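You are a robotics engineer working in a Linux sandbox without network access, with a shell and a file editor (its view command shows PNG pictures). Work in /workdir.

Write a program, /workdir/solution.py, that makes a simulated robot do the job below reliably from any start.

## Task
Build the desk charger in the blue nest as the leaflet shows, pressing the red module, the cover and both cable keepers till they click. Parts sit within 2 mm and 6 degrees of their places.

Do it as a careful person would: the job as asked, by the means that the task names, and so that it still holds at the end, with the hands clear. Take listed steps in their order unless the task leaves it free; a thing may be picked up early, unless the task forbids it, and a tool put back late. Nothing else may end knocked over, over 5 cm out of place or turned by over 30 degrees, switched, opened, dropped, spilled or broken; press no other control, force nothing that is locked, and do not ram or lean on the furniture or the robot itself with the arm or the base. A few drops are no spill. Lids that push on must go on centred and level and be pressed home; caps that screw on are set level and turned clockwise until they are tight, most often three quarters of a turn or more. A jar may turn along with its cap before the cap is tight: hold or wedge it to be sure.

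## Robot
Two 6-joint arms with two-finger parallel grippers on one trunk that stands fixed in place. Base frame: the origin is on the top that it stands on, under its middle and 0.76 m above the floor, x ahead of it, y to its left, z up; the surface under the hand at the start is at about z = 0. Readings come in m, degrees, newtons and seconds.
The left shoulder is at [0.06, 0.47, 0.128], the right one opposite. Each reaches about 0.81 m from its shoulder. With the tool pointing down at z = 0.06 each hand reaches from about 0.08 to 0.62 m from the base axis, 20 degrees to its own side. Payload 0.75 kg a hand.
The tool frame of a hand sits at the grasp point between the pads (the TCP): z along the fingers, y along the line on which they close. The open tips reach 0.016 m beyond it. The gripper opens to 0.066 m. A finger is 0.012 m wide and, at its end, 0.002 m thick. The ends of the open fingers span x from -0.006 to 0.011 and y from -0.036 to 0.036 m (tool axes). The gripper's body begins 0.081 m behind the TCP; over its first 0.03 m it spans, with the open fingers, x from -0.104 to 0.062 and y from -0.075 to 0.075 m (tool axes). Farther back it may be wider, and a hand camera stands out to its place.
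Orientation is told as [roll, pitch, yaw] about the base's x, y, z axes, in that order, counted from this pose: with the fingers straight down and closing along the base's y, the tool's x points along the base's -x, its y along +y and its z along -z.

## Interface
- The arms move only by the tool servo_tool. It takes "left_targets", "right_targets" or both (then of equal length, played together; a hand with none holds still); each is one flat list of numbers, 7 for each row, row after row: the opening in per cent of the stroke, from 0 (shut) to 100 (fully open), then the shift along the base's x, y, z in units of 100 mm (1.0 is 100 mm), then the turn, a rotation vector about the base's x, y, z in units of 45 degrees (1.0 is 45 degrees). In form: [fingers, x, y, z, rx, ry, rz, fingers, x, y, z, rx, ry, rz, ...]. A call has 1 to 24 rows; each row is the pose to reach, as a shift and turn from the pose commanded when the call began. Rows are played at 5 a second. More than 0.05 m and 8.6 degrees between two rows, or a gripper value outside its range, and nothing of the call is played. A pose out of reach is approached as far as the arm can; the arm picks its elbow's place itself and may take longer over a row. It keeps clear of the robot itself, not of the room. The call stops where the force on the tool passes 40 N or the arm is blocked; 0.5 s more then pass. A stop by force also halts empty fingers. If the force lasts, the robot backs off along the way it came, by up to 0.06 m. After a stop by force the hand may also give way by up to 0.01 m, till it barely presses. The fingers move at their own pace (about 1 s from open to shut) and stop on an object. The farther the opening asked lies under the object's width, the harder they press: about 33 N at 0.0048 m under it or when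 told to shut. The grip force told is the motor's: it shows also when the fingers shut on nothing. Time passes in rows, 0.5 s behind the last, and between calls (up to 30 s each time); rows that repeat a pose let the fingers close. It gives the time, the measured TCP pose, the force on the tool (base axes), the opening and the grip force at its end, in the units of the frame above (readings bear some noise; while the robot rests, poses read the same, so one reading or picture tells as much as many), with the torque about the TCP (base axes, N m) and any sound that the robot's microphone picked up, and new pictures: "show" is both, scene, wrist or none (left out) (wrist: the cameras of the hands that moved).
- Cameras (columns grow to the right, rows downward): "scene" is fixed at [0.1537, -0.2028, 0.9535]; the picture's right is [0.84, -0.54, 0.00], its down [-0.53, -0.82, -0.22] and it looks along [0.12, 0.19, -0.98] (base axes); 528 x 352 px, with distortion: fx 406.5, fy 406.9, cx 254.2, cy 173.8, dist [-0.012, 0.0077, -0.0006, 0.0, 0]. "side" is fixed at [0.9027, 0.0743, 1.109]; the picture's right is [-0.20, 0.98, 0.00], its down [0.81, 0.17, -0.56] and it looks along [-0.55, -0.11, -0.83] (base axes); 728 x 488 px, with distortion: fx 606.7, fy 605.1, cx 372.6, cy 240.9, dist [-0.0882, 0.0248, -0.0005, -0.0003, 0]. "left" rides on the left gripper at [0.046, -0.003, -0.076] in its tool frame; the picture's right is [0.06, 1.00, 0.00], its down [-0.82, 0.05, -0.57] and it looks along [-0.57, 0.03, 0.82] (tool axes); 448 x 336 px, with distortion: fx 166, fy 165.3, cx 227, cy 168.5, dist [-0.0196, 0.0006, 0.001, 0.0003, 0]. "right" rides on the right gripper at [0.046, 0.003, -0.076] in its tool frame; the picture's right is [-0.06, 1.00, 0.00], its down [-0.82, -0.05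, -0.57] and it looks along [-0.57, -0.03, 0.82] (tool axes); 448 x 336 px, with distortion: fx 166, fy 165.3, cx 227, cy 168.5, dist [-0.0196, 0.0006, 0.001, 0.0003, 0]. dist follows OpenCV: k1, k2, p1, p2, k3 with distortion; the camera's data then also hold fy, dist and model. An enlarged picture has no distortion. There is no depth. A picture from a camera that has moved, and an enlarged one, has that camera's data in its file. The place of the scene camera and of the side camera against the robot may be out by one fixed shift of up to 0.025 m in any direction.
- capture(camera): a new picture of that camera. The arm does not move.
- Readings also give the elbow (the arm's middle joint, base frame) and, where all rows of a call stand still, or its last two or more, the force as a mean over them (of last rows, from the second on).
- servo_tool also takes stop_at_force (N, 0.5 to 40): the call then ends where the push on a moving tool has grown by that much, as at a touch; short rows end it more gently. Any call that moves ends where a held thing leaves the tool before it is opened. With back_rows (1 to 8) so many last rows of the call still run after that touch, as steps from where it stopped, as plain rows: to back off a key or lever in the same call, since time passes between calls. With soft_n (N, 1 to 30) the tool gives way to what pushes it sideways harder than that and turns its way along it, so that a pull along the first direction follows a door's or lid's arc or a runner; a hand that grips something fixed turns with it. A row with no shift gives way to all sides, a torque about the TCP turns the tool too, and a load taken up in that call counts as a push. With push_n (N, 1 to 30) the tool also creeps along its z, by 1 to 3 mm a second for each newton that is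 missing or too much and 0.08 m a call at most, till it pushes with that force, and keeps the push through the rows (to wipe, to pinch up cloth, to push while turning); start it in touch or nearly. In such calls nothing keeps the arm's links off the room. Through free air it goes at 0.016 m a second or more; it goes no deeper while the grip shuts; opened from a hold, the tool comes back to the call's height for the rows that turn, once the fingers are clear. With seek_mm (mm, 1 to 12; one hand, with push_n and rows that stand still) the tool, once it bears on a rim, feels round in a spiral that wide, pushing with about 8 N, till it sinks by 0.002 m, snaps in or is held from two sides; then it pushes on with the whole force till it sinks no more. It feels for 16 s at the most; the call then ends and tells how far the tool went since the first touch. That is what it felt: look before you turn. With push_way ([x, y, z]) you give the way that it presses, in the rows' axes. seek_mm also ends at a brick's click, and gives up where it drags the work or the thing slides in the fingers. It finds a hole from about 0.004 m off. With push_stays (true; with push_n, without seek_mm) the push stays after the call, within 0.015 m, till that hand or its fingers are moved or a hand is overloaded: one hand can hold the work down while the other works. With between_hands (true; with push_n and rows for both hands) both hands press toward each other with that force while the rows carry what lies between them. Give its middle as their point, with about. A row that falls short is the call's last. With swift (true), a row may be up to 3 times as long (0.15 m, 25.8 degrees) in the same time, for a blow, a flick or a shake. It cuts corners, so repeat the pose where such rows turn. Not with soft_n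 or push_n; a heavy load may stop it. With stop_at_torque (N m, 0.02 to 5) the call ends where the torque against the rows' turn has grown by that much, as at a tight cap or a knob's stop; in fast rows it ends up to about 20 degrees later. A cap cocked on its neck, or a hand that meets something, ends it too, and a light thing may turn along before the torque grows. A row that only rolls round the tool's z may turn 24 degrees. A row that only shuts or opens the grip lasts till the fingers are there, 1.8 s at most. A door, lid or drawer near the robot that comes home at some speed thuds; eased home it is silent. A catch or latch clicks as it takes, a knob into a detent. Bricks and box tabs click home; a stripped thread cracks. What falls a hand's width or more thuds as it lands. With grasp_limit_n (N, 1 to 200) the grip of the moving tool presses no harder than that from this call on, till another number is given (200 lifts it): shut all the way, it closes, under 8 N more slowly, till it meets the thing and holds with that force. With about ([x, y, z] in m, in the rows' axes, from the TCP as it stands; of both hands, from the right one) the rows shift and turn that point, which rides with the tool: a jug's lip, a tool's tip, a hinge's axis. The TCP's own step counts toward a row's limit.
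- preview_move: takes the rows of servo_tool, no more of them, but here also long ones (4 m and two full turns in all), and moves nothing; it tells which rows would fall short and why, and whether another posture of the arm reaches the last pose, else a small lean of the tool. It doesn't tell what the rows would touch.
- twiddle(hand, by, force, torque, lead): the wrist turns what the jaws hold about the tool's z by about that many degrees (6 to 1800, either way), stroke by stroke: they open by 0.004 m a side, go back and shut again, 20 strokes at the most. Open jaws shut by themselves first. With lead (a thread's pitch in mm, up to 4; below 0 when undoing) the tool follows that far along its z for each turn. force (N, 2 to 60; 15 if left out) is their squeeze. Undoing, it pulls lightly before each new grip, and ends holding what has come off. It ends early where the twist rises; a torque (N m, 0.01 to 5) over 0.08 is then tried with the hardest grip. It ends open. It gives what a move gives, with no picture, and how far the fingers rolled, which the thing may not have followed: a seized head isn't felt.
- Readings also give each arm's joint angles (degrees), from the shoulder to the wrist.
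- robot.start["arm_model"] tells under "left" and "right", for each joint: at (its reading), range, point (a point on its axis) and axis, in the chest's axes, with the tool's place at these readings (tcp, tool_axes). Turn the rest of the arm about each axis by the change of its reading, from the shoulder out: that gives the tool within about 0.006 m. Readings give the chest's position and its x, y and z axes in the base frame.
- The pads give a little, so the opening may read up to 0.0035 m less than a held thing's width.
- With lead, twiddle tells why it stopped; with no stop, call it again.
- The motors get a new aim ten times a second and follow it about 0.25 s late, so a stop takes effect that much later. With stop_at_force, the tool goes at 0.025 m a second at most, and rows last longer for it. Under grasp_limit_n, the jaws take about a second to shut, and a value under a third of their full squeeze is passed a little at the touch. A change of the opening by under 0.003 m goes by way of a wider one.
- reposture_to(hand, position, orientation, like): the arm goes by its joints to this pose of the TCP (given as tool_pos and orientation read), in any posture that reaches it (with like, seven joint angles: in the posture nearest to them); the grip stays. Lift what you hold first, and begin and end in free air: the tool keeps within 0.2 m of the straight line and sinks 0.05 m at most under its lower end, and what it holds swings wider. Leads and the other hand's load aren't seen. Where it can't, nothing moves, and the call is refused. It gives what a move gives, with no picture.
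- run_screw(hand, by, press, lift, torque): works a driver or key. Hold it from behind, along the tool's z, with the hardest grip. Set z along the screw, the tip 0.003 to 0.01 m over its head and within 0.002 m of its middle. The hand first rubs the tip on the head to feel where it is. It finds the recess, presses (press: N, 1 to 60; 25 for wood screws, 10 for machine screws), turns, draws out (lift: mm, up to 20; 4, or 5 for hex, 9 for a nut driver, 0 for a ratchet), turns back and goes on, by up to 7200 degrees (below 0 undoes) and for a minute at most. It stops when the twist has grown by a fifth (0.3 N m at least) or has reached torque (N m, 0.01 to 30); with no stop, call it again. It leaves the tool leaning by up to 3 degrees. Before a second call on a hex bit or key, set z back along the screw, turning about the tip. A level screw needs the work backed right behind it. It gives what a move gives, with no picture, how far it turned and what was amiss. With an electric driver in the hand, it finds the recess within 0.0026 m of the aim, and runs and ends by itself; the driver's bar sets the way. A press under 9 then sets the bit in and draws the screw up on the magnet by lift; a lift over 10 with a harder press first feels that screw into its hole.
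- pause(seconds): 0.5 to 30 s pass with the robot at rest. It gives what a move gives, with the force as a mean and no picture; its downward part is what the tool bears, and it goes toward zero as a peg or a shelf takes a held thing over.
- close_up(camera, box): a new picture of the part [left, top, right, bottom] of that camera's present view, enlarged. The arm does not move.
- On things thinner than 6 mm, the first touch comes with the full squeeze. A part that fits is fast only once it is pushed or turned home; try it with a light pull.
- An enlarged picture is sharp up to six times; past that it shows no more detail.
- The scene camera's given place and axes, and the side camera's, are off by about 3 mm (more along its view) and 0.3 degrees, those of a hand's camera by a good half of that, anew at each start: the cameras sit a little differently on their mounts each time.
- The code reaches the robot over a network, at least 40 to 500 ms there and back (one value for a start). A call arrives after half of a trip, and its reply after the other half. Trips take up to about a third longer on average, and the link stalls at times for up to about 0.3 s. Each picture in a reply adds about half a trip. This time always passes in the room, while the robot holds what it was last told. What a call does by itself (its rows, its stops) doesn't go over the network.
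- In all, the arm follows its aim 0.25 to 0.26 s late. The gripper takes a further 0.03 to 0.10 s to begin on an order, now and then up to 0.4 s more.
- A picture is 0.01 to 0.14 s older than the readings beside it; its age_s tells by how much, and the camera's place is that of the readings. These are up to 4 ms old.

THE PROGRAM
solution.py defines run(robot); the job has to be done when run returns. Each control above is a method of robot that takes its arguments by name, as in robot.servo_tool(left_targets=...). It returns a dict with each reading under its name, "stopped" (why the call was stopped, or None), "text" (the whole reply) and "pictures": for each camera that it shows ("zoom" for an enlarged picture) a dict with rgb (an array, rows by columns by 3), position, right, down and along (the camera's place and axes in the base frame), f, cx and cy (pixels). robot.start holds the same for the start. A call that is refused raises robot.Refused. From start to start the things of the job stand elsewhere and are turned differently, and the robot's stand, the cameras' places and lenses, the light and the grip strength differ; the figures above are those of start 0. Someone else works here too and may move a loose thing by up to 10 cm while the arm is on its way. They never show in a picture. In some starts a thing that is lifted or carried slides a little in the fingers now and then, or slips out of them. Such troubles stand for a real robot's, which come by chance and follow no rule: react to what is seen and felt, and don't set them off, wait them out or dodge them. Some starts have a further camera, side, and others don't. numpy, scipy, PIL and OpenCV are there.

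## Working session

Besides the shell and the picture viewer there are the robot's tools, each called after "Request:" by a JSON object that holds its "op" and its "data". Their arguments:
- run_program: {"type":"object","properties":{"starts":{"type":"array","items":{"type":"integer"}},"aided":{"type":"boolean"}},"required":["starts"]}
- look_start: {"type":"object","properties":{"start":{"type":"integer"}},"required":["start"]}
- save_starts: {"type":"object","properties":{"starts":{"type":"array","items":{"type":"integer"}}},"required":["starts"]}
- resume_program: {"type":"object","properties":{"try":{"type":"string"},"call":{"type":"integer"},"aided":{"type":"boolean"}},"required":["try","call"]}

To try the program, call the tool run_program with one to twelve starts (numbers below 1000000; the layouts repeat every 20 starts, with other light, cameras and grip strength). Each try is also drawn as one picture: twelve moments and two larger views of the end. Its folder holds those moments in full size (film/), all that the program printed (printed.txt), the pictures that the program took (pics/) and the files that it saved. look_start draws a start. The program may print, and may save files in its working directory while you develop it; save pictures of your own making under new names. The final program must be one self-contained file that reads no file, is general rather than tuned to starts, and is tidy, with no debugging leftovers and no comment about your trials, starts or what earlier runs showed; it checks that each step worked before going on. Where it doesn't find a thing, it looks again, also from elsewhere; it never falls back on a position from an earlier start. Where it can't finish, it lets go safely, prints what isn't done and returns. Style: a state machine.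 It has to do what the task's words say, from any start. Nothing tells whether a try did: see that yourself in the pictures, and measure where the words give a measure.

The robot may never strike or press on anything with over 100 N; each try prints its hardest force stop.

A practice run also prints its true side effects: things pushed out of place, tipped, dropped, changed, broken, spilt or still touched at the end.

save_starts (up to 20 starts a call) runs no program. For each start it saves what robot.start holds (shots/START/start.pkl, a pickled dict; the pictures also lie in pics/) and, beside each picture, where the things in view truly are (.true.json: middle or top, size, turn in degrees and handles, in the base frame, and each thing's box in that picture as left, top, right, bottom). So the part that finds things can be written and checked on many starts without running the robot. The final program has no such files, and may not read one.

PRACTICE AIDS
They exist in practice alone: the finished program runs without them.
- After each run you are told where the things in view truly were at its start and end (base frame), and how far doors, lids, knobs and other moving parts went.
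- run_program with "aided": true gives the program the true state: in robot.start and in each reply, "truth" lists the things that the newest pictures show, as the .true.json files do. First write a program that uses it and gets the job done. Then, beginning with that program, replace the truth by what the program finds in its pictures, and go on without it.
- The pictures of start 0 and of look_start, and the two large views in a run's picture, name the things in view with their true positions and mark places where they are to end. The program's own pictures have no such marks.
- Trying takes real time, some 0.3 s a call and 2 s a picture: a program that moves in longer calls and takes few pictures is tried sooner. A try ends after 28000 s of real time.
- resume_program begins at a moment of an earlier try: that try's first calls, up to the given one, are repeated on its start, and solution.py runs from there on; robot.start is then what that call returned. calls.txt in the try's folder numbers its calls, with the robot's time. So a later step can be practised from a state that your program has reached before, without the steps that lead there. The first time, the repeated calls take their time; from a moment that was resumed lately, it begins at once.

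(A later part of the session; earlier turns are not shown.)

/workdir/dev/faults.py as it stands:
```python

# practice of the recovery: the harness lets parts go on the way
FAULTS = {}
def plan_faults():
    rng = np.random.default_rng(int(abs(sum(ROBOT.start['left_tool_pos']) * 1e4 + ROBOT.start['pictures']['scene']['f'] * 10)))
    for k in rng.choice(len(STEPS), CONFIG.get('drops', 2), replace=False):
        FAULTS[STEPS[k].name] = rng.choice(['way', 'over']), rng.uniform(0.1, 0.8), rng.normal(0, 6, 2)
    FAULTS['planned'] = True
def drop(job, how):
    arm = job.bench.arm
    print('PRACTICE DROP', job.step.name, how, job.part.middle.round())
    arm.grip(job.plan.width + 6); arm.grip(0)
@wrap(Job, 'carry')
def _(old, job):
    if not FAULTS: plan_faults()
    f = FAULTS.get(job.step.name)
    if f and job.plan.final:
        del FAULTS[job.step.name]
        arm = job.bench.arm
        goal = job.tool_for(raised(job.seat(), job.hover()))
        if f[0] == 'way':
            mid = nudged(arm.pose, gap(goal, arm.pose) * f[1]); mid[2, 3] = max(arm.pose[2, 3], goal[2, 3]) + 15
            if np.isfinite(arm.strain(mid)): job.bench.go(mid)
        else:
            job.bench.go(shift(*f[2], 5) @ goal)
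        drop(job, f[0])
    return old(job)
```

```bash
cd /workdir; sed -n 261,500p src/k_job.py; cat dev/mk.py dev/harness.py
```

```text
    def carry(self):
        self.pecks = Pecks()
        self.bench.go(self.tool_for(raised(self.seat(), self.hover()) if self.plan.final else raised(self.plan.goal, 26)))
        return self.align if self.plan.final else self.put_down

    def put_down(self):
        bench, part, goal = self.bench, self.part, self.plan.goal
        try:
            self.check_hold(bench.picture(part.middle, 1.1 * part.kind.model.size + 10))
        except Trouble:
            if not self.holding():
                raise
        bench.arm.glide(self.tool_for(raised(goal, 4)), 5, free=False)
        bench.arm.glide(self.tool_for(raised(goal, -1)), 1.5, free=False)
        self.let_go(PICK_SPARE)
        self.hints[part] = 18, 0.17
        return self.review if self.shaken else self.find

    def let_go(self, spare):
        bench, arm = self.bench, self.bench.arm
        bench.belief.hand(self.part, None)
        arm.relax()
        arm.grip(self.plan.width + min(spare, self.plan.spare))
        arm.glide(raised(arm.pose, 12), 3, free=False)
        arm.glide(raised(arm.pose, 16))

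    def look_at_seat(self, margin):
        """Measures the held part and the work in one picture, and tells if the work was seen."""
        model, seat = self.part.kind.model, self.seat()
        view = self.bench.picture((self.part.middle + apply(seat, model.middle)) / 2, max(0.9 * model.size, 45) + margin)
        self.check_hold(view)
        return self.bench.track_work(view)

    def align(self):
        """Brings the part close over its seat. A large one hides that, so it is first held to either side."""
        arm, sink, large, seen = self.bench.arm, self.step.sink, self.step.kind in SHELLS, False
        for aside in (0, 50, -50) if large else (0,):
            over = self.tool_for(self.seat() @ shift(0, aside, self.hover()))
            if np.linalg.norm(gap(over, arm.pose)[:3]) > 8 and np.isfinite(arm.strain(over)):
                arm.glide(over, 15)
            seen |= self.look_at_seat(85)
        if seen:
            if large:
                arm.glide(self.tool_for(raised(self.seat(), self.hover() - 6)), 10)
            arm.glide(self.tool_for(raised(self.seat(), sink + 4)), 5)
            if self.look_at_seat(40) or large:
                return self.insert
        raise Trouble('its place is not where it was')

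    def insert(self):
        """Lowers the part once, and pushes it home if it goes in."""
        bench, step, arm, pecks = self.bench, self.step, self.bench.arm, self.pecks
        clicks = bench.robot.clicks

        def over_seat(height):
            return self.tool_for(self.seat() @ shift(*pecks.aim() + height * Z))

        arm.glide(over_seat(step.sink + 2.5), 2, free=False)
        arm.settle(over_seat(step.sink + 2.5), (0.6, 0.6, 1.5), 1)
        arm.glide(over_seat(step.sink - 3.5), 1, free=False)
        if step.kind is COVER:
            self.rub(clicks)
        if not self.holding():
            raise Trouble('it has slipped out of the fingers')
        landing = self.misfit()
        if landing[2] > step.sink + 12:
            self.spoilt.append(self.origin @ self.plan.grip)
            raise Trouble('it cannot be brought down to its place')
        entered = landing[2] < step.sink - 1.2 or bench.robot.clicks > clicks
        if entered:
            arm.glide(self.tool_for(raised(self.seat(), -1)), 1.5, free=False)
            for force in (3, 6) if step.press else (3,):
                if bench.robot.clicks == clicks:
                    arm.bear_down(force)
        if step.press and bench.robot.clicks > clicks:
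            self.let_go(SEAT_SPARE)
            if bench.robot.clicks > clicks:
                self.clicked.add(self.part)
            return self.check
        pecks.missed(landing)
        if entered or step.kind is COVER or pecks.count % 3 == 0:
            bench.belief.loosen([self.part], np.array([0.2, 0.1, 0.4, 0.5, 2.5, 0.5]), PAD)
            bench.shake_work()
            self.look_at_seat(40)
            misfit = self.misfit()
            if misfit[2] < (-1.8 if step.press else -4.5):
                raise Trouble('it has shifted in the fingers')
            if misfit[2] < max(step.proud / 2, step.sink - 5, 1.2) and np.linalg.norm(misfit[:2]) < 3:
                self.let_go(SEAT_SPARE)
                return self.check
            if entered:
                arm.glide(raised(arm.pose, max(step.sink + 2 - misfit[2], 2)), 2, free=False)
        if pecks.count >= 24:
            self.spoilt.append(self.origin @ self.plan.grip)
            raise Trouble('it does not go in')
        if pecks.count % 6:
            return self.insert
        arm.glide(raised(arm.pose, 12), 3, free=False)
        return self.align

    def rub(self, clicks):
        """Works the cover to and fro on top of the blocks, so that its end walls drop into their grooves."""
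        arm, wish, drift = self.bench.arm, self.pecks.wish(), np.zeros(2)
        phases = np.linspace(0, 2 * np.pi, 19)[1:]
        direction = Y if self.pecks.count % 2 else X
        for sweep in (0.7, -1.5, 1.5, -2.2):
            height = self.misfit()[2]
            if self.bench.robot.clicks > clicks or height < 0.5 or not self.holding():
                return
            middle = self.seat() @ shift(*wish - drift, height)
            way = [self.tool_for(middle @ shift(*sweep * np.sin(phase) * direction) @ turn(Z, 3 * np.sin(3 * phase))) for phase in phases]
            arm.follow(arm.aim(np.array(way)), False, 5)
            drift += 0.6 * np.clip(self.misfit()[:2] - wish, -2, 2)

    def press(self):
        """Pushes the part with the shut fingers till it clicks."""
        bench, arm, part = self.bench, self.bench.arm, self.part
        self.picks[self.step.name] += 1
        point, clicks = apply(part.pose, self.step.press), bench.robot.clicks
        heading, leans = np.degrees(np.arctan2(*(point - arm.shoulder)[1::-1])), np.repeat((0, 8, 16, 24), 2)
        R = np.array([rot(Z * heading) @ rot(Y * -lean) @ rot(Z * (yaw_of(part.pose) - heading + 90 + 180 * k)) @ DOWN
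                      for k, lean in enumerate(leans)])
        tools = pose(R, point - R @ TIP)
        tool = tools[(arm.strain(tools) + (leans / 16) ** 2 + np.abs(arm.aim(tools) - arm.joints)[:, 5] / 400).argmin()]
        arm.opening = 0
        bench.go(raised(tool, 15))
        arm.glide(raised(tool, 3), 4)
        arm.settle(raised(tool, 3), (0.6, 0.6, 1.5), 2)
        arm.glide(raised(tool, -2), 1.5, free=False)
        for force in (5, 10, 16, 22, 28):
            if bench.robot.clicks > clicks or arm.bear_down(force):
                break
        arm.glide(raised(tool, 8), 3, free=False)
        if bench.robot.clicks > clicks:
            self.clicked.add(part)
        arm.opening = Arm.STROKE
        arm.glide(raised(tool, 30))
        self.measure()
        if not self.sits() or (part not in self.clicked and self.misfit()[2] > 0.7):
            return self.choose
        return self.accept

    def measure(self):
        """Measures the part against the work from two sides."""
        bench, part, views, seen = self.bench, self.part, [], []
        bench.belief.loosen([part], spread(0.7, 1.5))
        bench.shake_work()
        for _ in range(2):
            views.append(bench.view_of(part.middle, 125 + 0.4 * part.kind.model.size, max(part.kind.model.size, 50) + 35, views))
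            if not bench.track_work(views[-1]):
                raise Trouble('the work is not where it was')
            seen.append(bench.track(views[-1], part, spread(1.5, 4), need=0.35))
        if not any(seen):
            self.hints[part] = 45, 0.0
            raise Trouble('it is not where it was let go')

    def check(self):
        step = self.step
        self.measure()
        if step.press and self.part not in self.clicked and self.sits(high=step.proud):
            return self.press
        if not self.sits():
            raise Trouble('it does not sit in its place')
        return self.accept

    def accept(self):
        bench, step = self.bench, self.step
        bench.belief.assume(self.part, self.base(step), self.seat(), (0.5, 0.5, 0.3, 0.5, 0.5, 10 if step.kind is GUIDE else 1))
        bench.mark_fitted(step, self.part)
        self.part, self.spoilt = None, []
        return self.inspect if self.step.kind is COVER or bench.built_on(step.name) or not self.left else self.find

    def inspect(self):
        """Makes sure that the fitted parts which can be seen still sit in their places."""
        bench, views, missed = self.bench, [], collections.Counter()
        shut = 'top cover' in bench.fitted
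        doubtful = [step for step in STEPS if step.name in bench.fitted and (step.kind in (COVER, KEEPER) or not shut)]
        while doubtful and len(views) < 3:
            views.append(bench.view_of(bench.nest.middle + 20 * Z, 150, 140, views))
            for step in list(doubtful) if bench.track_work(views[-1]) else ():
                part = bench.fitted[step.name]
                if bench.showing(views[-1], part) > 1.5 * part.kind.model.size:
                    along = [bench.fitted[name] for name in bench.built_on(step.name)]
                    slack = spread(2.5, 2.5) if step.kind is HOUSING else spread(0.5, 1.5)
                    if bench.track(views[-1], part, slack, 0.3, along) and self.sits(step, part):
                        doubtful.remove(step)
                    missed[step.name] += 1
        for step in [step for step in doubtful if missed[step.name] > 1][:1]:
            print(f'{step.name}: it may have come loose')
            self.troubles[step.name] += 1
            if self.troubles[step.name] <= 3:
                self.part = bench.mark_loose(step.name)
        return self.find if self.left else self.finish

    def recover(self):
        """Lifts the hand clear; what it still holds goes back to where it came from."""
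        bench, arm, part = self.bench, self.bench.arm, self.part
        self.shaken = True
        if part and part.holder and not self.holding():
            bench.belief.hand(part, None)
            part.local = part.kind.resting(part.local[:3, :3], part.middle, float(bench.room(part).height(part.middle)))
            self.hints[part] = 45, 0.0
        if arm.pose[2, 3] < 110:
            arm.glide(raised(arm.pose, 30), 4, free=False)
        if self.holding():
            self.plan = self.plan._replace(goal=self.origin, final=False)
            return self.carry
        return self.review

    def review(self):
        """Finds the nest and the loose things anew."""
        bench = self.bench
        view = bench.overview(0)
        bench.find_nest(view, 160)
        bench.scan(view)
        bench.use(bench.nearest_arm(bench.nest.middle))
        bench.find_nest()
        self.shaken = False
        return self.inspect

    def give_up(self):
        if self.holding():
            self.bench.go(self.tool_for(raised(self.origin, 25)))
            self.bench.arm.glide(self.tool_for(self.origin), 3, free=False)
            self.let_go(PICK_SPARE)
        return self.finish

    def finish(self):
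        for arm in self.bench.arms:
            self.bench.park(arm)
        return self.report

    def report(self):
        print('Not fitted: ' + ', '.join(step.name for step in self.left) if self.left else 'The charger is built.')


def run(robot):
    Job(robot).run()
# usage: mk.py [final] | key=value ...
import sys,glob,json
code=''.join(open(f).read() for f in sorted(glob.glob('/workdir/src/*.py')))
if sys.argv[1:]!=['final']:
    cfg={}
    for a in sys.argv[1:]:
        k,v=a.split('='); cfg[k]=int(v) if v.lstrip('-').isdigit() else v
    if 'resume' in cfg: cfg['resume']=glob.glob('/workdir/runs/'+cfg['resume'])[0]; print(cfg['resume'])
    code+='\nCONFIG = %r\n'%cfg+open('/workdir/dev/harness.py').read()
    if 'extra' in cfg: code+=open('/workdir/dev/'+cfg['extra']).read()
compile(code,'solution.py','exec'); open('/workdir/solution.py','w').write(code)


# ================= development harness (not part of the final program)
import pickle, os, sys, time, io, json, traceback
from PIL import Image
np.set_printoptions(precision=2, suppress=True, linewidth=200)

LOGF = open('log.txt', 'w', buffering=1)
def log(*a): print(*a, file=LOGF)
_print = print
def print(*a, **k):
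    _print(*a, **k)
    if 'file' not in k: _print('>>', *a, file=LOGF)
KINDS = {k: v for k, v in globals().items() if isinstance(v, Kind)}; KINDS.update(FP=FINGERS[1], FM=FINGERS[-1])
KNAME = {id(v): k for k, v in KINDS.items()}
def nm(t): return KNAME.get(id(t.kind), 'cam')
class Counted:
    def __init__(s, r): s.r, s.n, s.start, s.Refused, s.truth, s.pics, s.clock = r, 0, r.start, r.Refused, {}, 0, 0; s.see(r.start)
    def see(s, rep):
        s.clock = rep.get('clock', s.clock); s.last = rep
        names = {t['name'] for t in rep.get('truth', [])}
        for n in names: s.truth[n] = [t for t in rep['truth'] if t['name'] == n]
    def __getattr__(s, k):
        f = getattr(s.r, k)
        def g(**kw):
            rep = f(**kw); s.n += 1; s.see(rep)
            if rep.get('stopped'): log('   STOPPED', s.n, rep['stopped'])
            snd = {k: v for k, v in rep.items() if 'sound' in k or 'hear' in k}
            if snd: log('   SOUND', s.n, snd)
            return rep
        return g
def overlay(view, thing, T, ok):
    if not hasattr(view, 'im'): return
    c = Contour(view, thing.kind.model, T, 1500)
    if len(c.index) > 5:
        c.lay(T); c.search(4)
        for p, v in zip(c.pixels, c.support()):
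            x, y = int(round(p[0])), int(round(p[1]))
            if 0 <= x < view.im.shape[1] and 0 <= y < view.im.shape[0]: view.im[y, x] = ((0, 255, 255) if v > 0.35 else (255, 0, 255)) if ok else (255, 0, 0)
    Image.fromarray(view.im).save(view.name + 'o.png')
def wrap(cls, name):
    def deco(f):
        old = getattr(cls, name)
        def new(*a, **k): return f(old, *a, **k)
        new.__name__ = name
        setattr(cls, name, new)
    return deco
os.makedirs('v', exist_ok=True)
@wrap(Camera, 'close_up')
def _(old, cam, *a):
    p = old(cam, *a); ROBOT.pic = p; return p
@wrap(Bench, 'picture')
def _(old, b, point, field):
    v = old(b, point, field); v.name = 'v/%04d' % ROBOT.n; v.im = np.clip(ROBOT.pic['rgb'], 0, 255).astype(np.uint8); Image.fromarray(v.im).save(v.name + '.png')
    with open(v.name + '.pkl', 'wb') as f:
        pickle.dump(dict(f=v.f, centre=v.centre, camera=v.camera, tool=b.arm.pose, width=b.arm.width, side=b.arm.side, q=b.arm.joints,
                         things=[(nm(t), t.pose, bool(t.holder), t in b.fitted.values()) for t in [b.tray, b.nest] + b.parts], truth=ROBOT.last.get('truth')), f)
    return v
SEEN = []
@wrap(Belief, 'sight')
def _(old, *a, **k):
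    r = old(*a, **k); SEEN.append(r); return r
@wrap(Belief, 'surprise')
def _(old, *a):
    r = old(*a); Belief.last = r; return r
@wrap(Bench, 'track')
def _(old, b, view, thing, *a, **k):
    SEEN.clear(); Belief.last = -1
    before = thing.pose
    ok = old(b, view, thing, *a, **k)
    T = max(SEEN, key=lambda r: r[1])[0]
    log('   track', getattr(view, 'name', 'v/top')[2:], nm(thing), 'OK' if ok else 'NO', 'sup', np.array([r[1] for r in SEEN]), 'inn', gap(T, before), 'z %.1f' % Belief.last)
    overlay(view, thing, T, ok)
    return ok
@wrap(Bench, 'adopt')
def _(old, b, thing, views, seen):
    old(b, thing, views, seen); T = thing.pose; overlay(views[-1], thing, seen[-1].T, True)
    log('   adopt', views[-1].name[2:], nm(thing), thing.middle, 'yaw %.1f tilt %.1f' % (yaw_of(T), tilt_of(T)), 'sup', np.array([s.support for s in seen]), 'z', np.array([apply(s.T, thing.kind.model.middle)[2] for s in seen]))
@wrap(Arm, 'take')
def _(old, arm, reply):
    old(arm, reply); arm.force = np.array(reply[arm.side + '_ft_force'], float)
@wrap(Arm, 'anchor')
def _(old, arm):
    T = arm.reading; old(arm); log('   anchor', ROBOT.n, arm.side, gap(arm.reading, T))
@wrap(Arm, 'follow')
def _(old, arm, way, free=True, *a, **k):
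    q0 = arm.joints; r = old(arm, way, free, *a, **k)
    log('     mv', ROBOT.n, arm.side[0], 'free' if free else 'cont', 'to', arm.pose[:3, 3], 'miss', gap(arm.pose, arm.true_pose(np.array(way[-1])))[:3], 'F', arm.force, 'w %.1f' % arm.width)
    if not r: MOVES.write(json.dumps([arm.side, list(q0), list(way[-1]), list(arm.joints), list(arm.inverse(arm.command)), list(arm.friction), len(way), free, list(arm.force), list(ROBOT.last[arm.side + '_ft_torque'])]) + '\n')
    return r
MOVES = open('moves.txt', 'w', buffering=1)
Job_misfit = Job.misfit
@wrap(Job, 'misfit')
def _(old, job, *a):
    r = old(job, *a); log('   misfit', r); return r
@wrap(Job, 'choose')
def _(old, job):
    r = old(job); p = job.plan
    if r.__name__ != 'pick': return r
    log('   plan %.2f' % p.cost, p.arm.side, 'w', p.width, 'final' if p.final else 'stage', 'lean %.0f/%.0f' % (180 - tilt_of(job.part.pose @ p.grip), 180 - tilt_of(p.goal @ p.grip)), 'tip', apply(p.grip, TIP), 'goal', p.goal[:3, 3])
    return r
@wrap(Camera, 'panorama')
def _(old, cam, *a):
    v = old(cam, *a); ROBOT.pano = 'v/%04d' % ROBOT.n; Image.fromarray(np.clip(v.picture['rgb'], 0, 255).astype(np.uint8)).save(ROBOT.pano + 'p.jpg', quality=92); return v
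@wrap(Bench, 'enter')
def _(old, b, part, T, cam):
    old(b, part, T, cam); log('   enter', nm(part), part.middle.round(0), 'yaw %.0f tilt %.0f' % (yaw_of(T), tilt_of(T)))
@wrap(Bench, 'lose')
def _(old, b, part):
    old(b, part); log('   lose', nm(part), part.middle.round(0))
@wrap(Bench, 'find_nest')
def _(old, b, *a):
    T = b.nest.pose; old(b, *a); log('   nest', b.nest.middle, 'moved', gap(b.nest.pose, T))
@wrap(Arm, 'bear_down')
def _(old, arm, f):
    r = old(arm, f); log('   bear', f, arm.pose[:3, 3], 'F', arm.force); return r
def run(robot):
    global ROBOT
    ROBOT = Counted(robot)
    t0 = time.time()
    def spy(name):
        old = getattr(Job, name)
        def new(job):
            log('STATE', ROBOT.n, job.step.name, name, 't=%.0f real=%.0f' % (ROBOT.clock, time.time() - t0))
            if len(job.bench.fitted) >= CONFIG.get('until', 99) or time.time() - t0 > CONFIG.get('limit', 3000): return None
            return old(job)
        new.__name__ = name
        setattr(Job, name, new)
    for name in STATES: spy(name)
    for k in sorted(map(int, str(CONFIG.get('skip', '')).replace('_', ' ').split()), reverse=True): del STEPS[k]
    job = Job(ROBOT)
    try: job.run()
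    except Exception as e: log(traceback.format_exc()); print('CRASH', repr(e)[:150])
    print('END done', len(job.bench.fitted), 'calls', ROBOT.n, 't=%.0f real=%.0f cpu=%.0f' % (ROBOT.clock, time.time() - t0, time.process_time()))
STATES = 'survey find choose pick carry put_down align insert press check accept recover review finish give_up search inspect'.split()
```

```bash
cd /workdir; export OMP_NUM_THREADS=1 OPENBLAS_NUM_THREADS=1; python dev/mk.py limit=6000; grep -c "faults\|drops" solution.py; tail -3 solution.py; time python dev/fake.py 7 2>&1 | tail -8
```

```text
1
    except Exception as e: log(traceback.format_exc()); print('CRASH', repr(e)[:150])
    print('END done', len(job.bench.fitted), 'calls', ROBOT.n, 't=%.0f real=%.0f cpu=%.0f' % (ROBOT.clock, time.time() - t0, time.process_time()))
STATES = 'survey find choose pick carry put_down align insert press check accept recover review finish give_up search inspect'.split()
align
insert
Traceback (most recent call last):
  File "/workdir/dev/fake.py", line 31, in <module>
    print(s.__name__); s=s()
                         ~^^
  File "<string>", line 2406, in insert
Trouble: it has shifted in the fingers
real	0m1.364s
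user	0m1.247s
sys	0m0.103s
```

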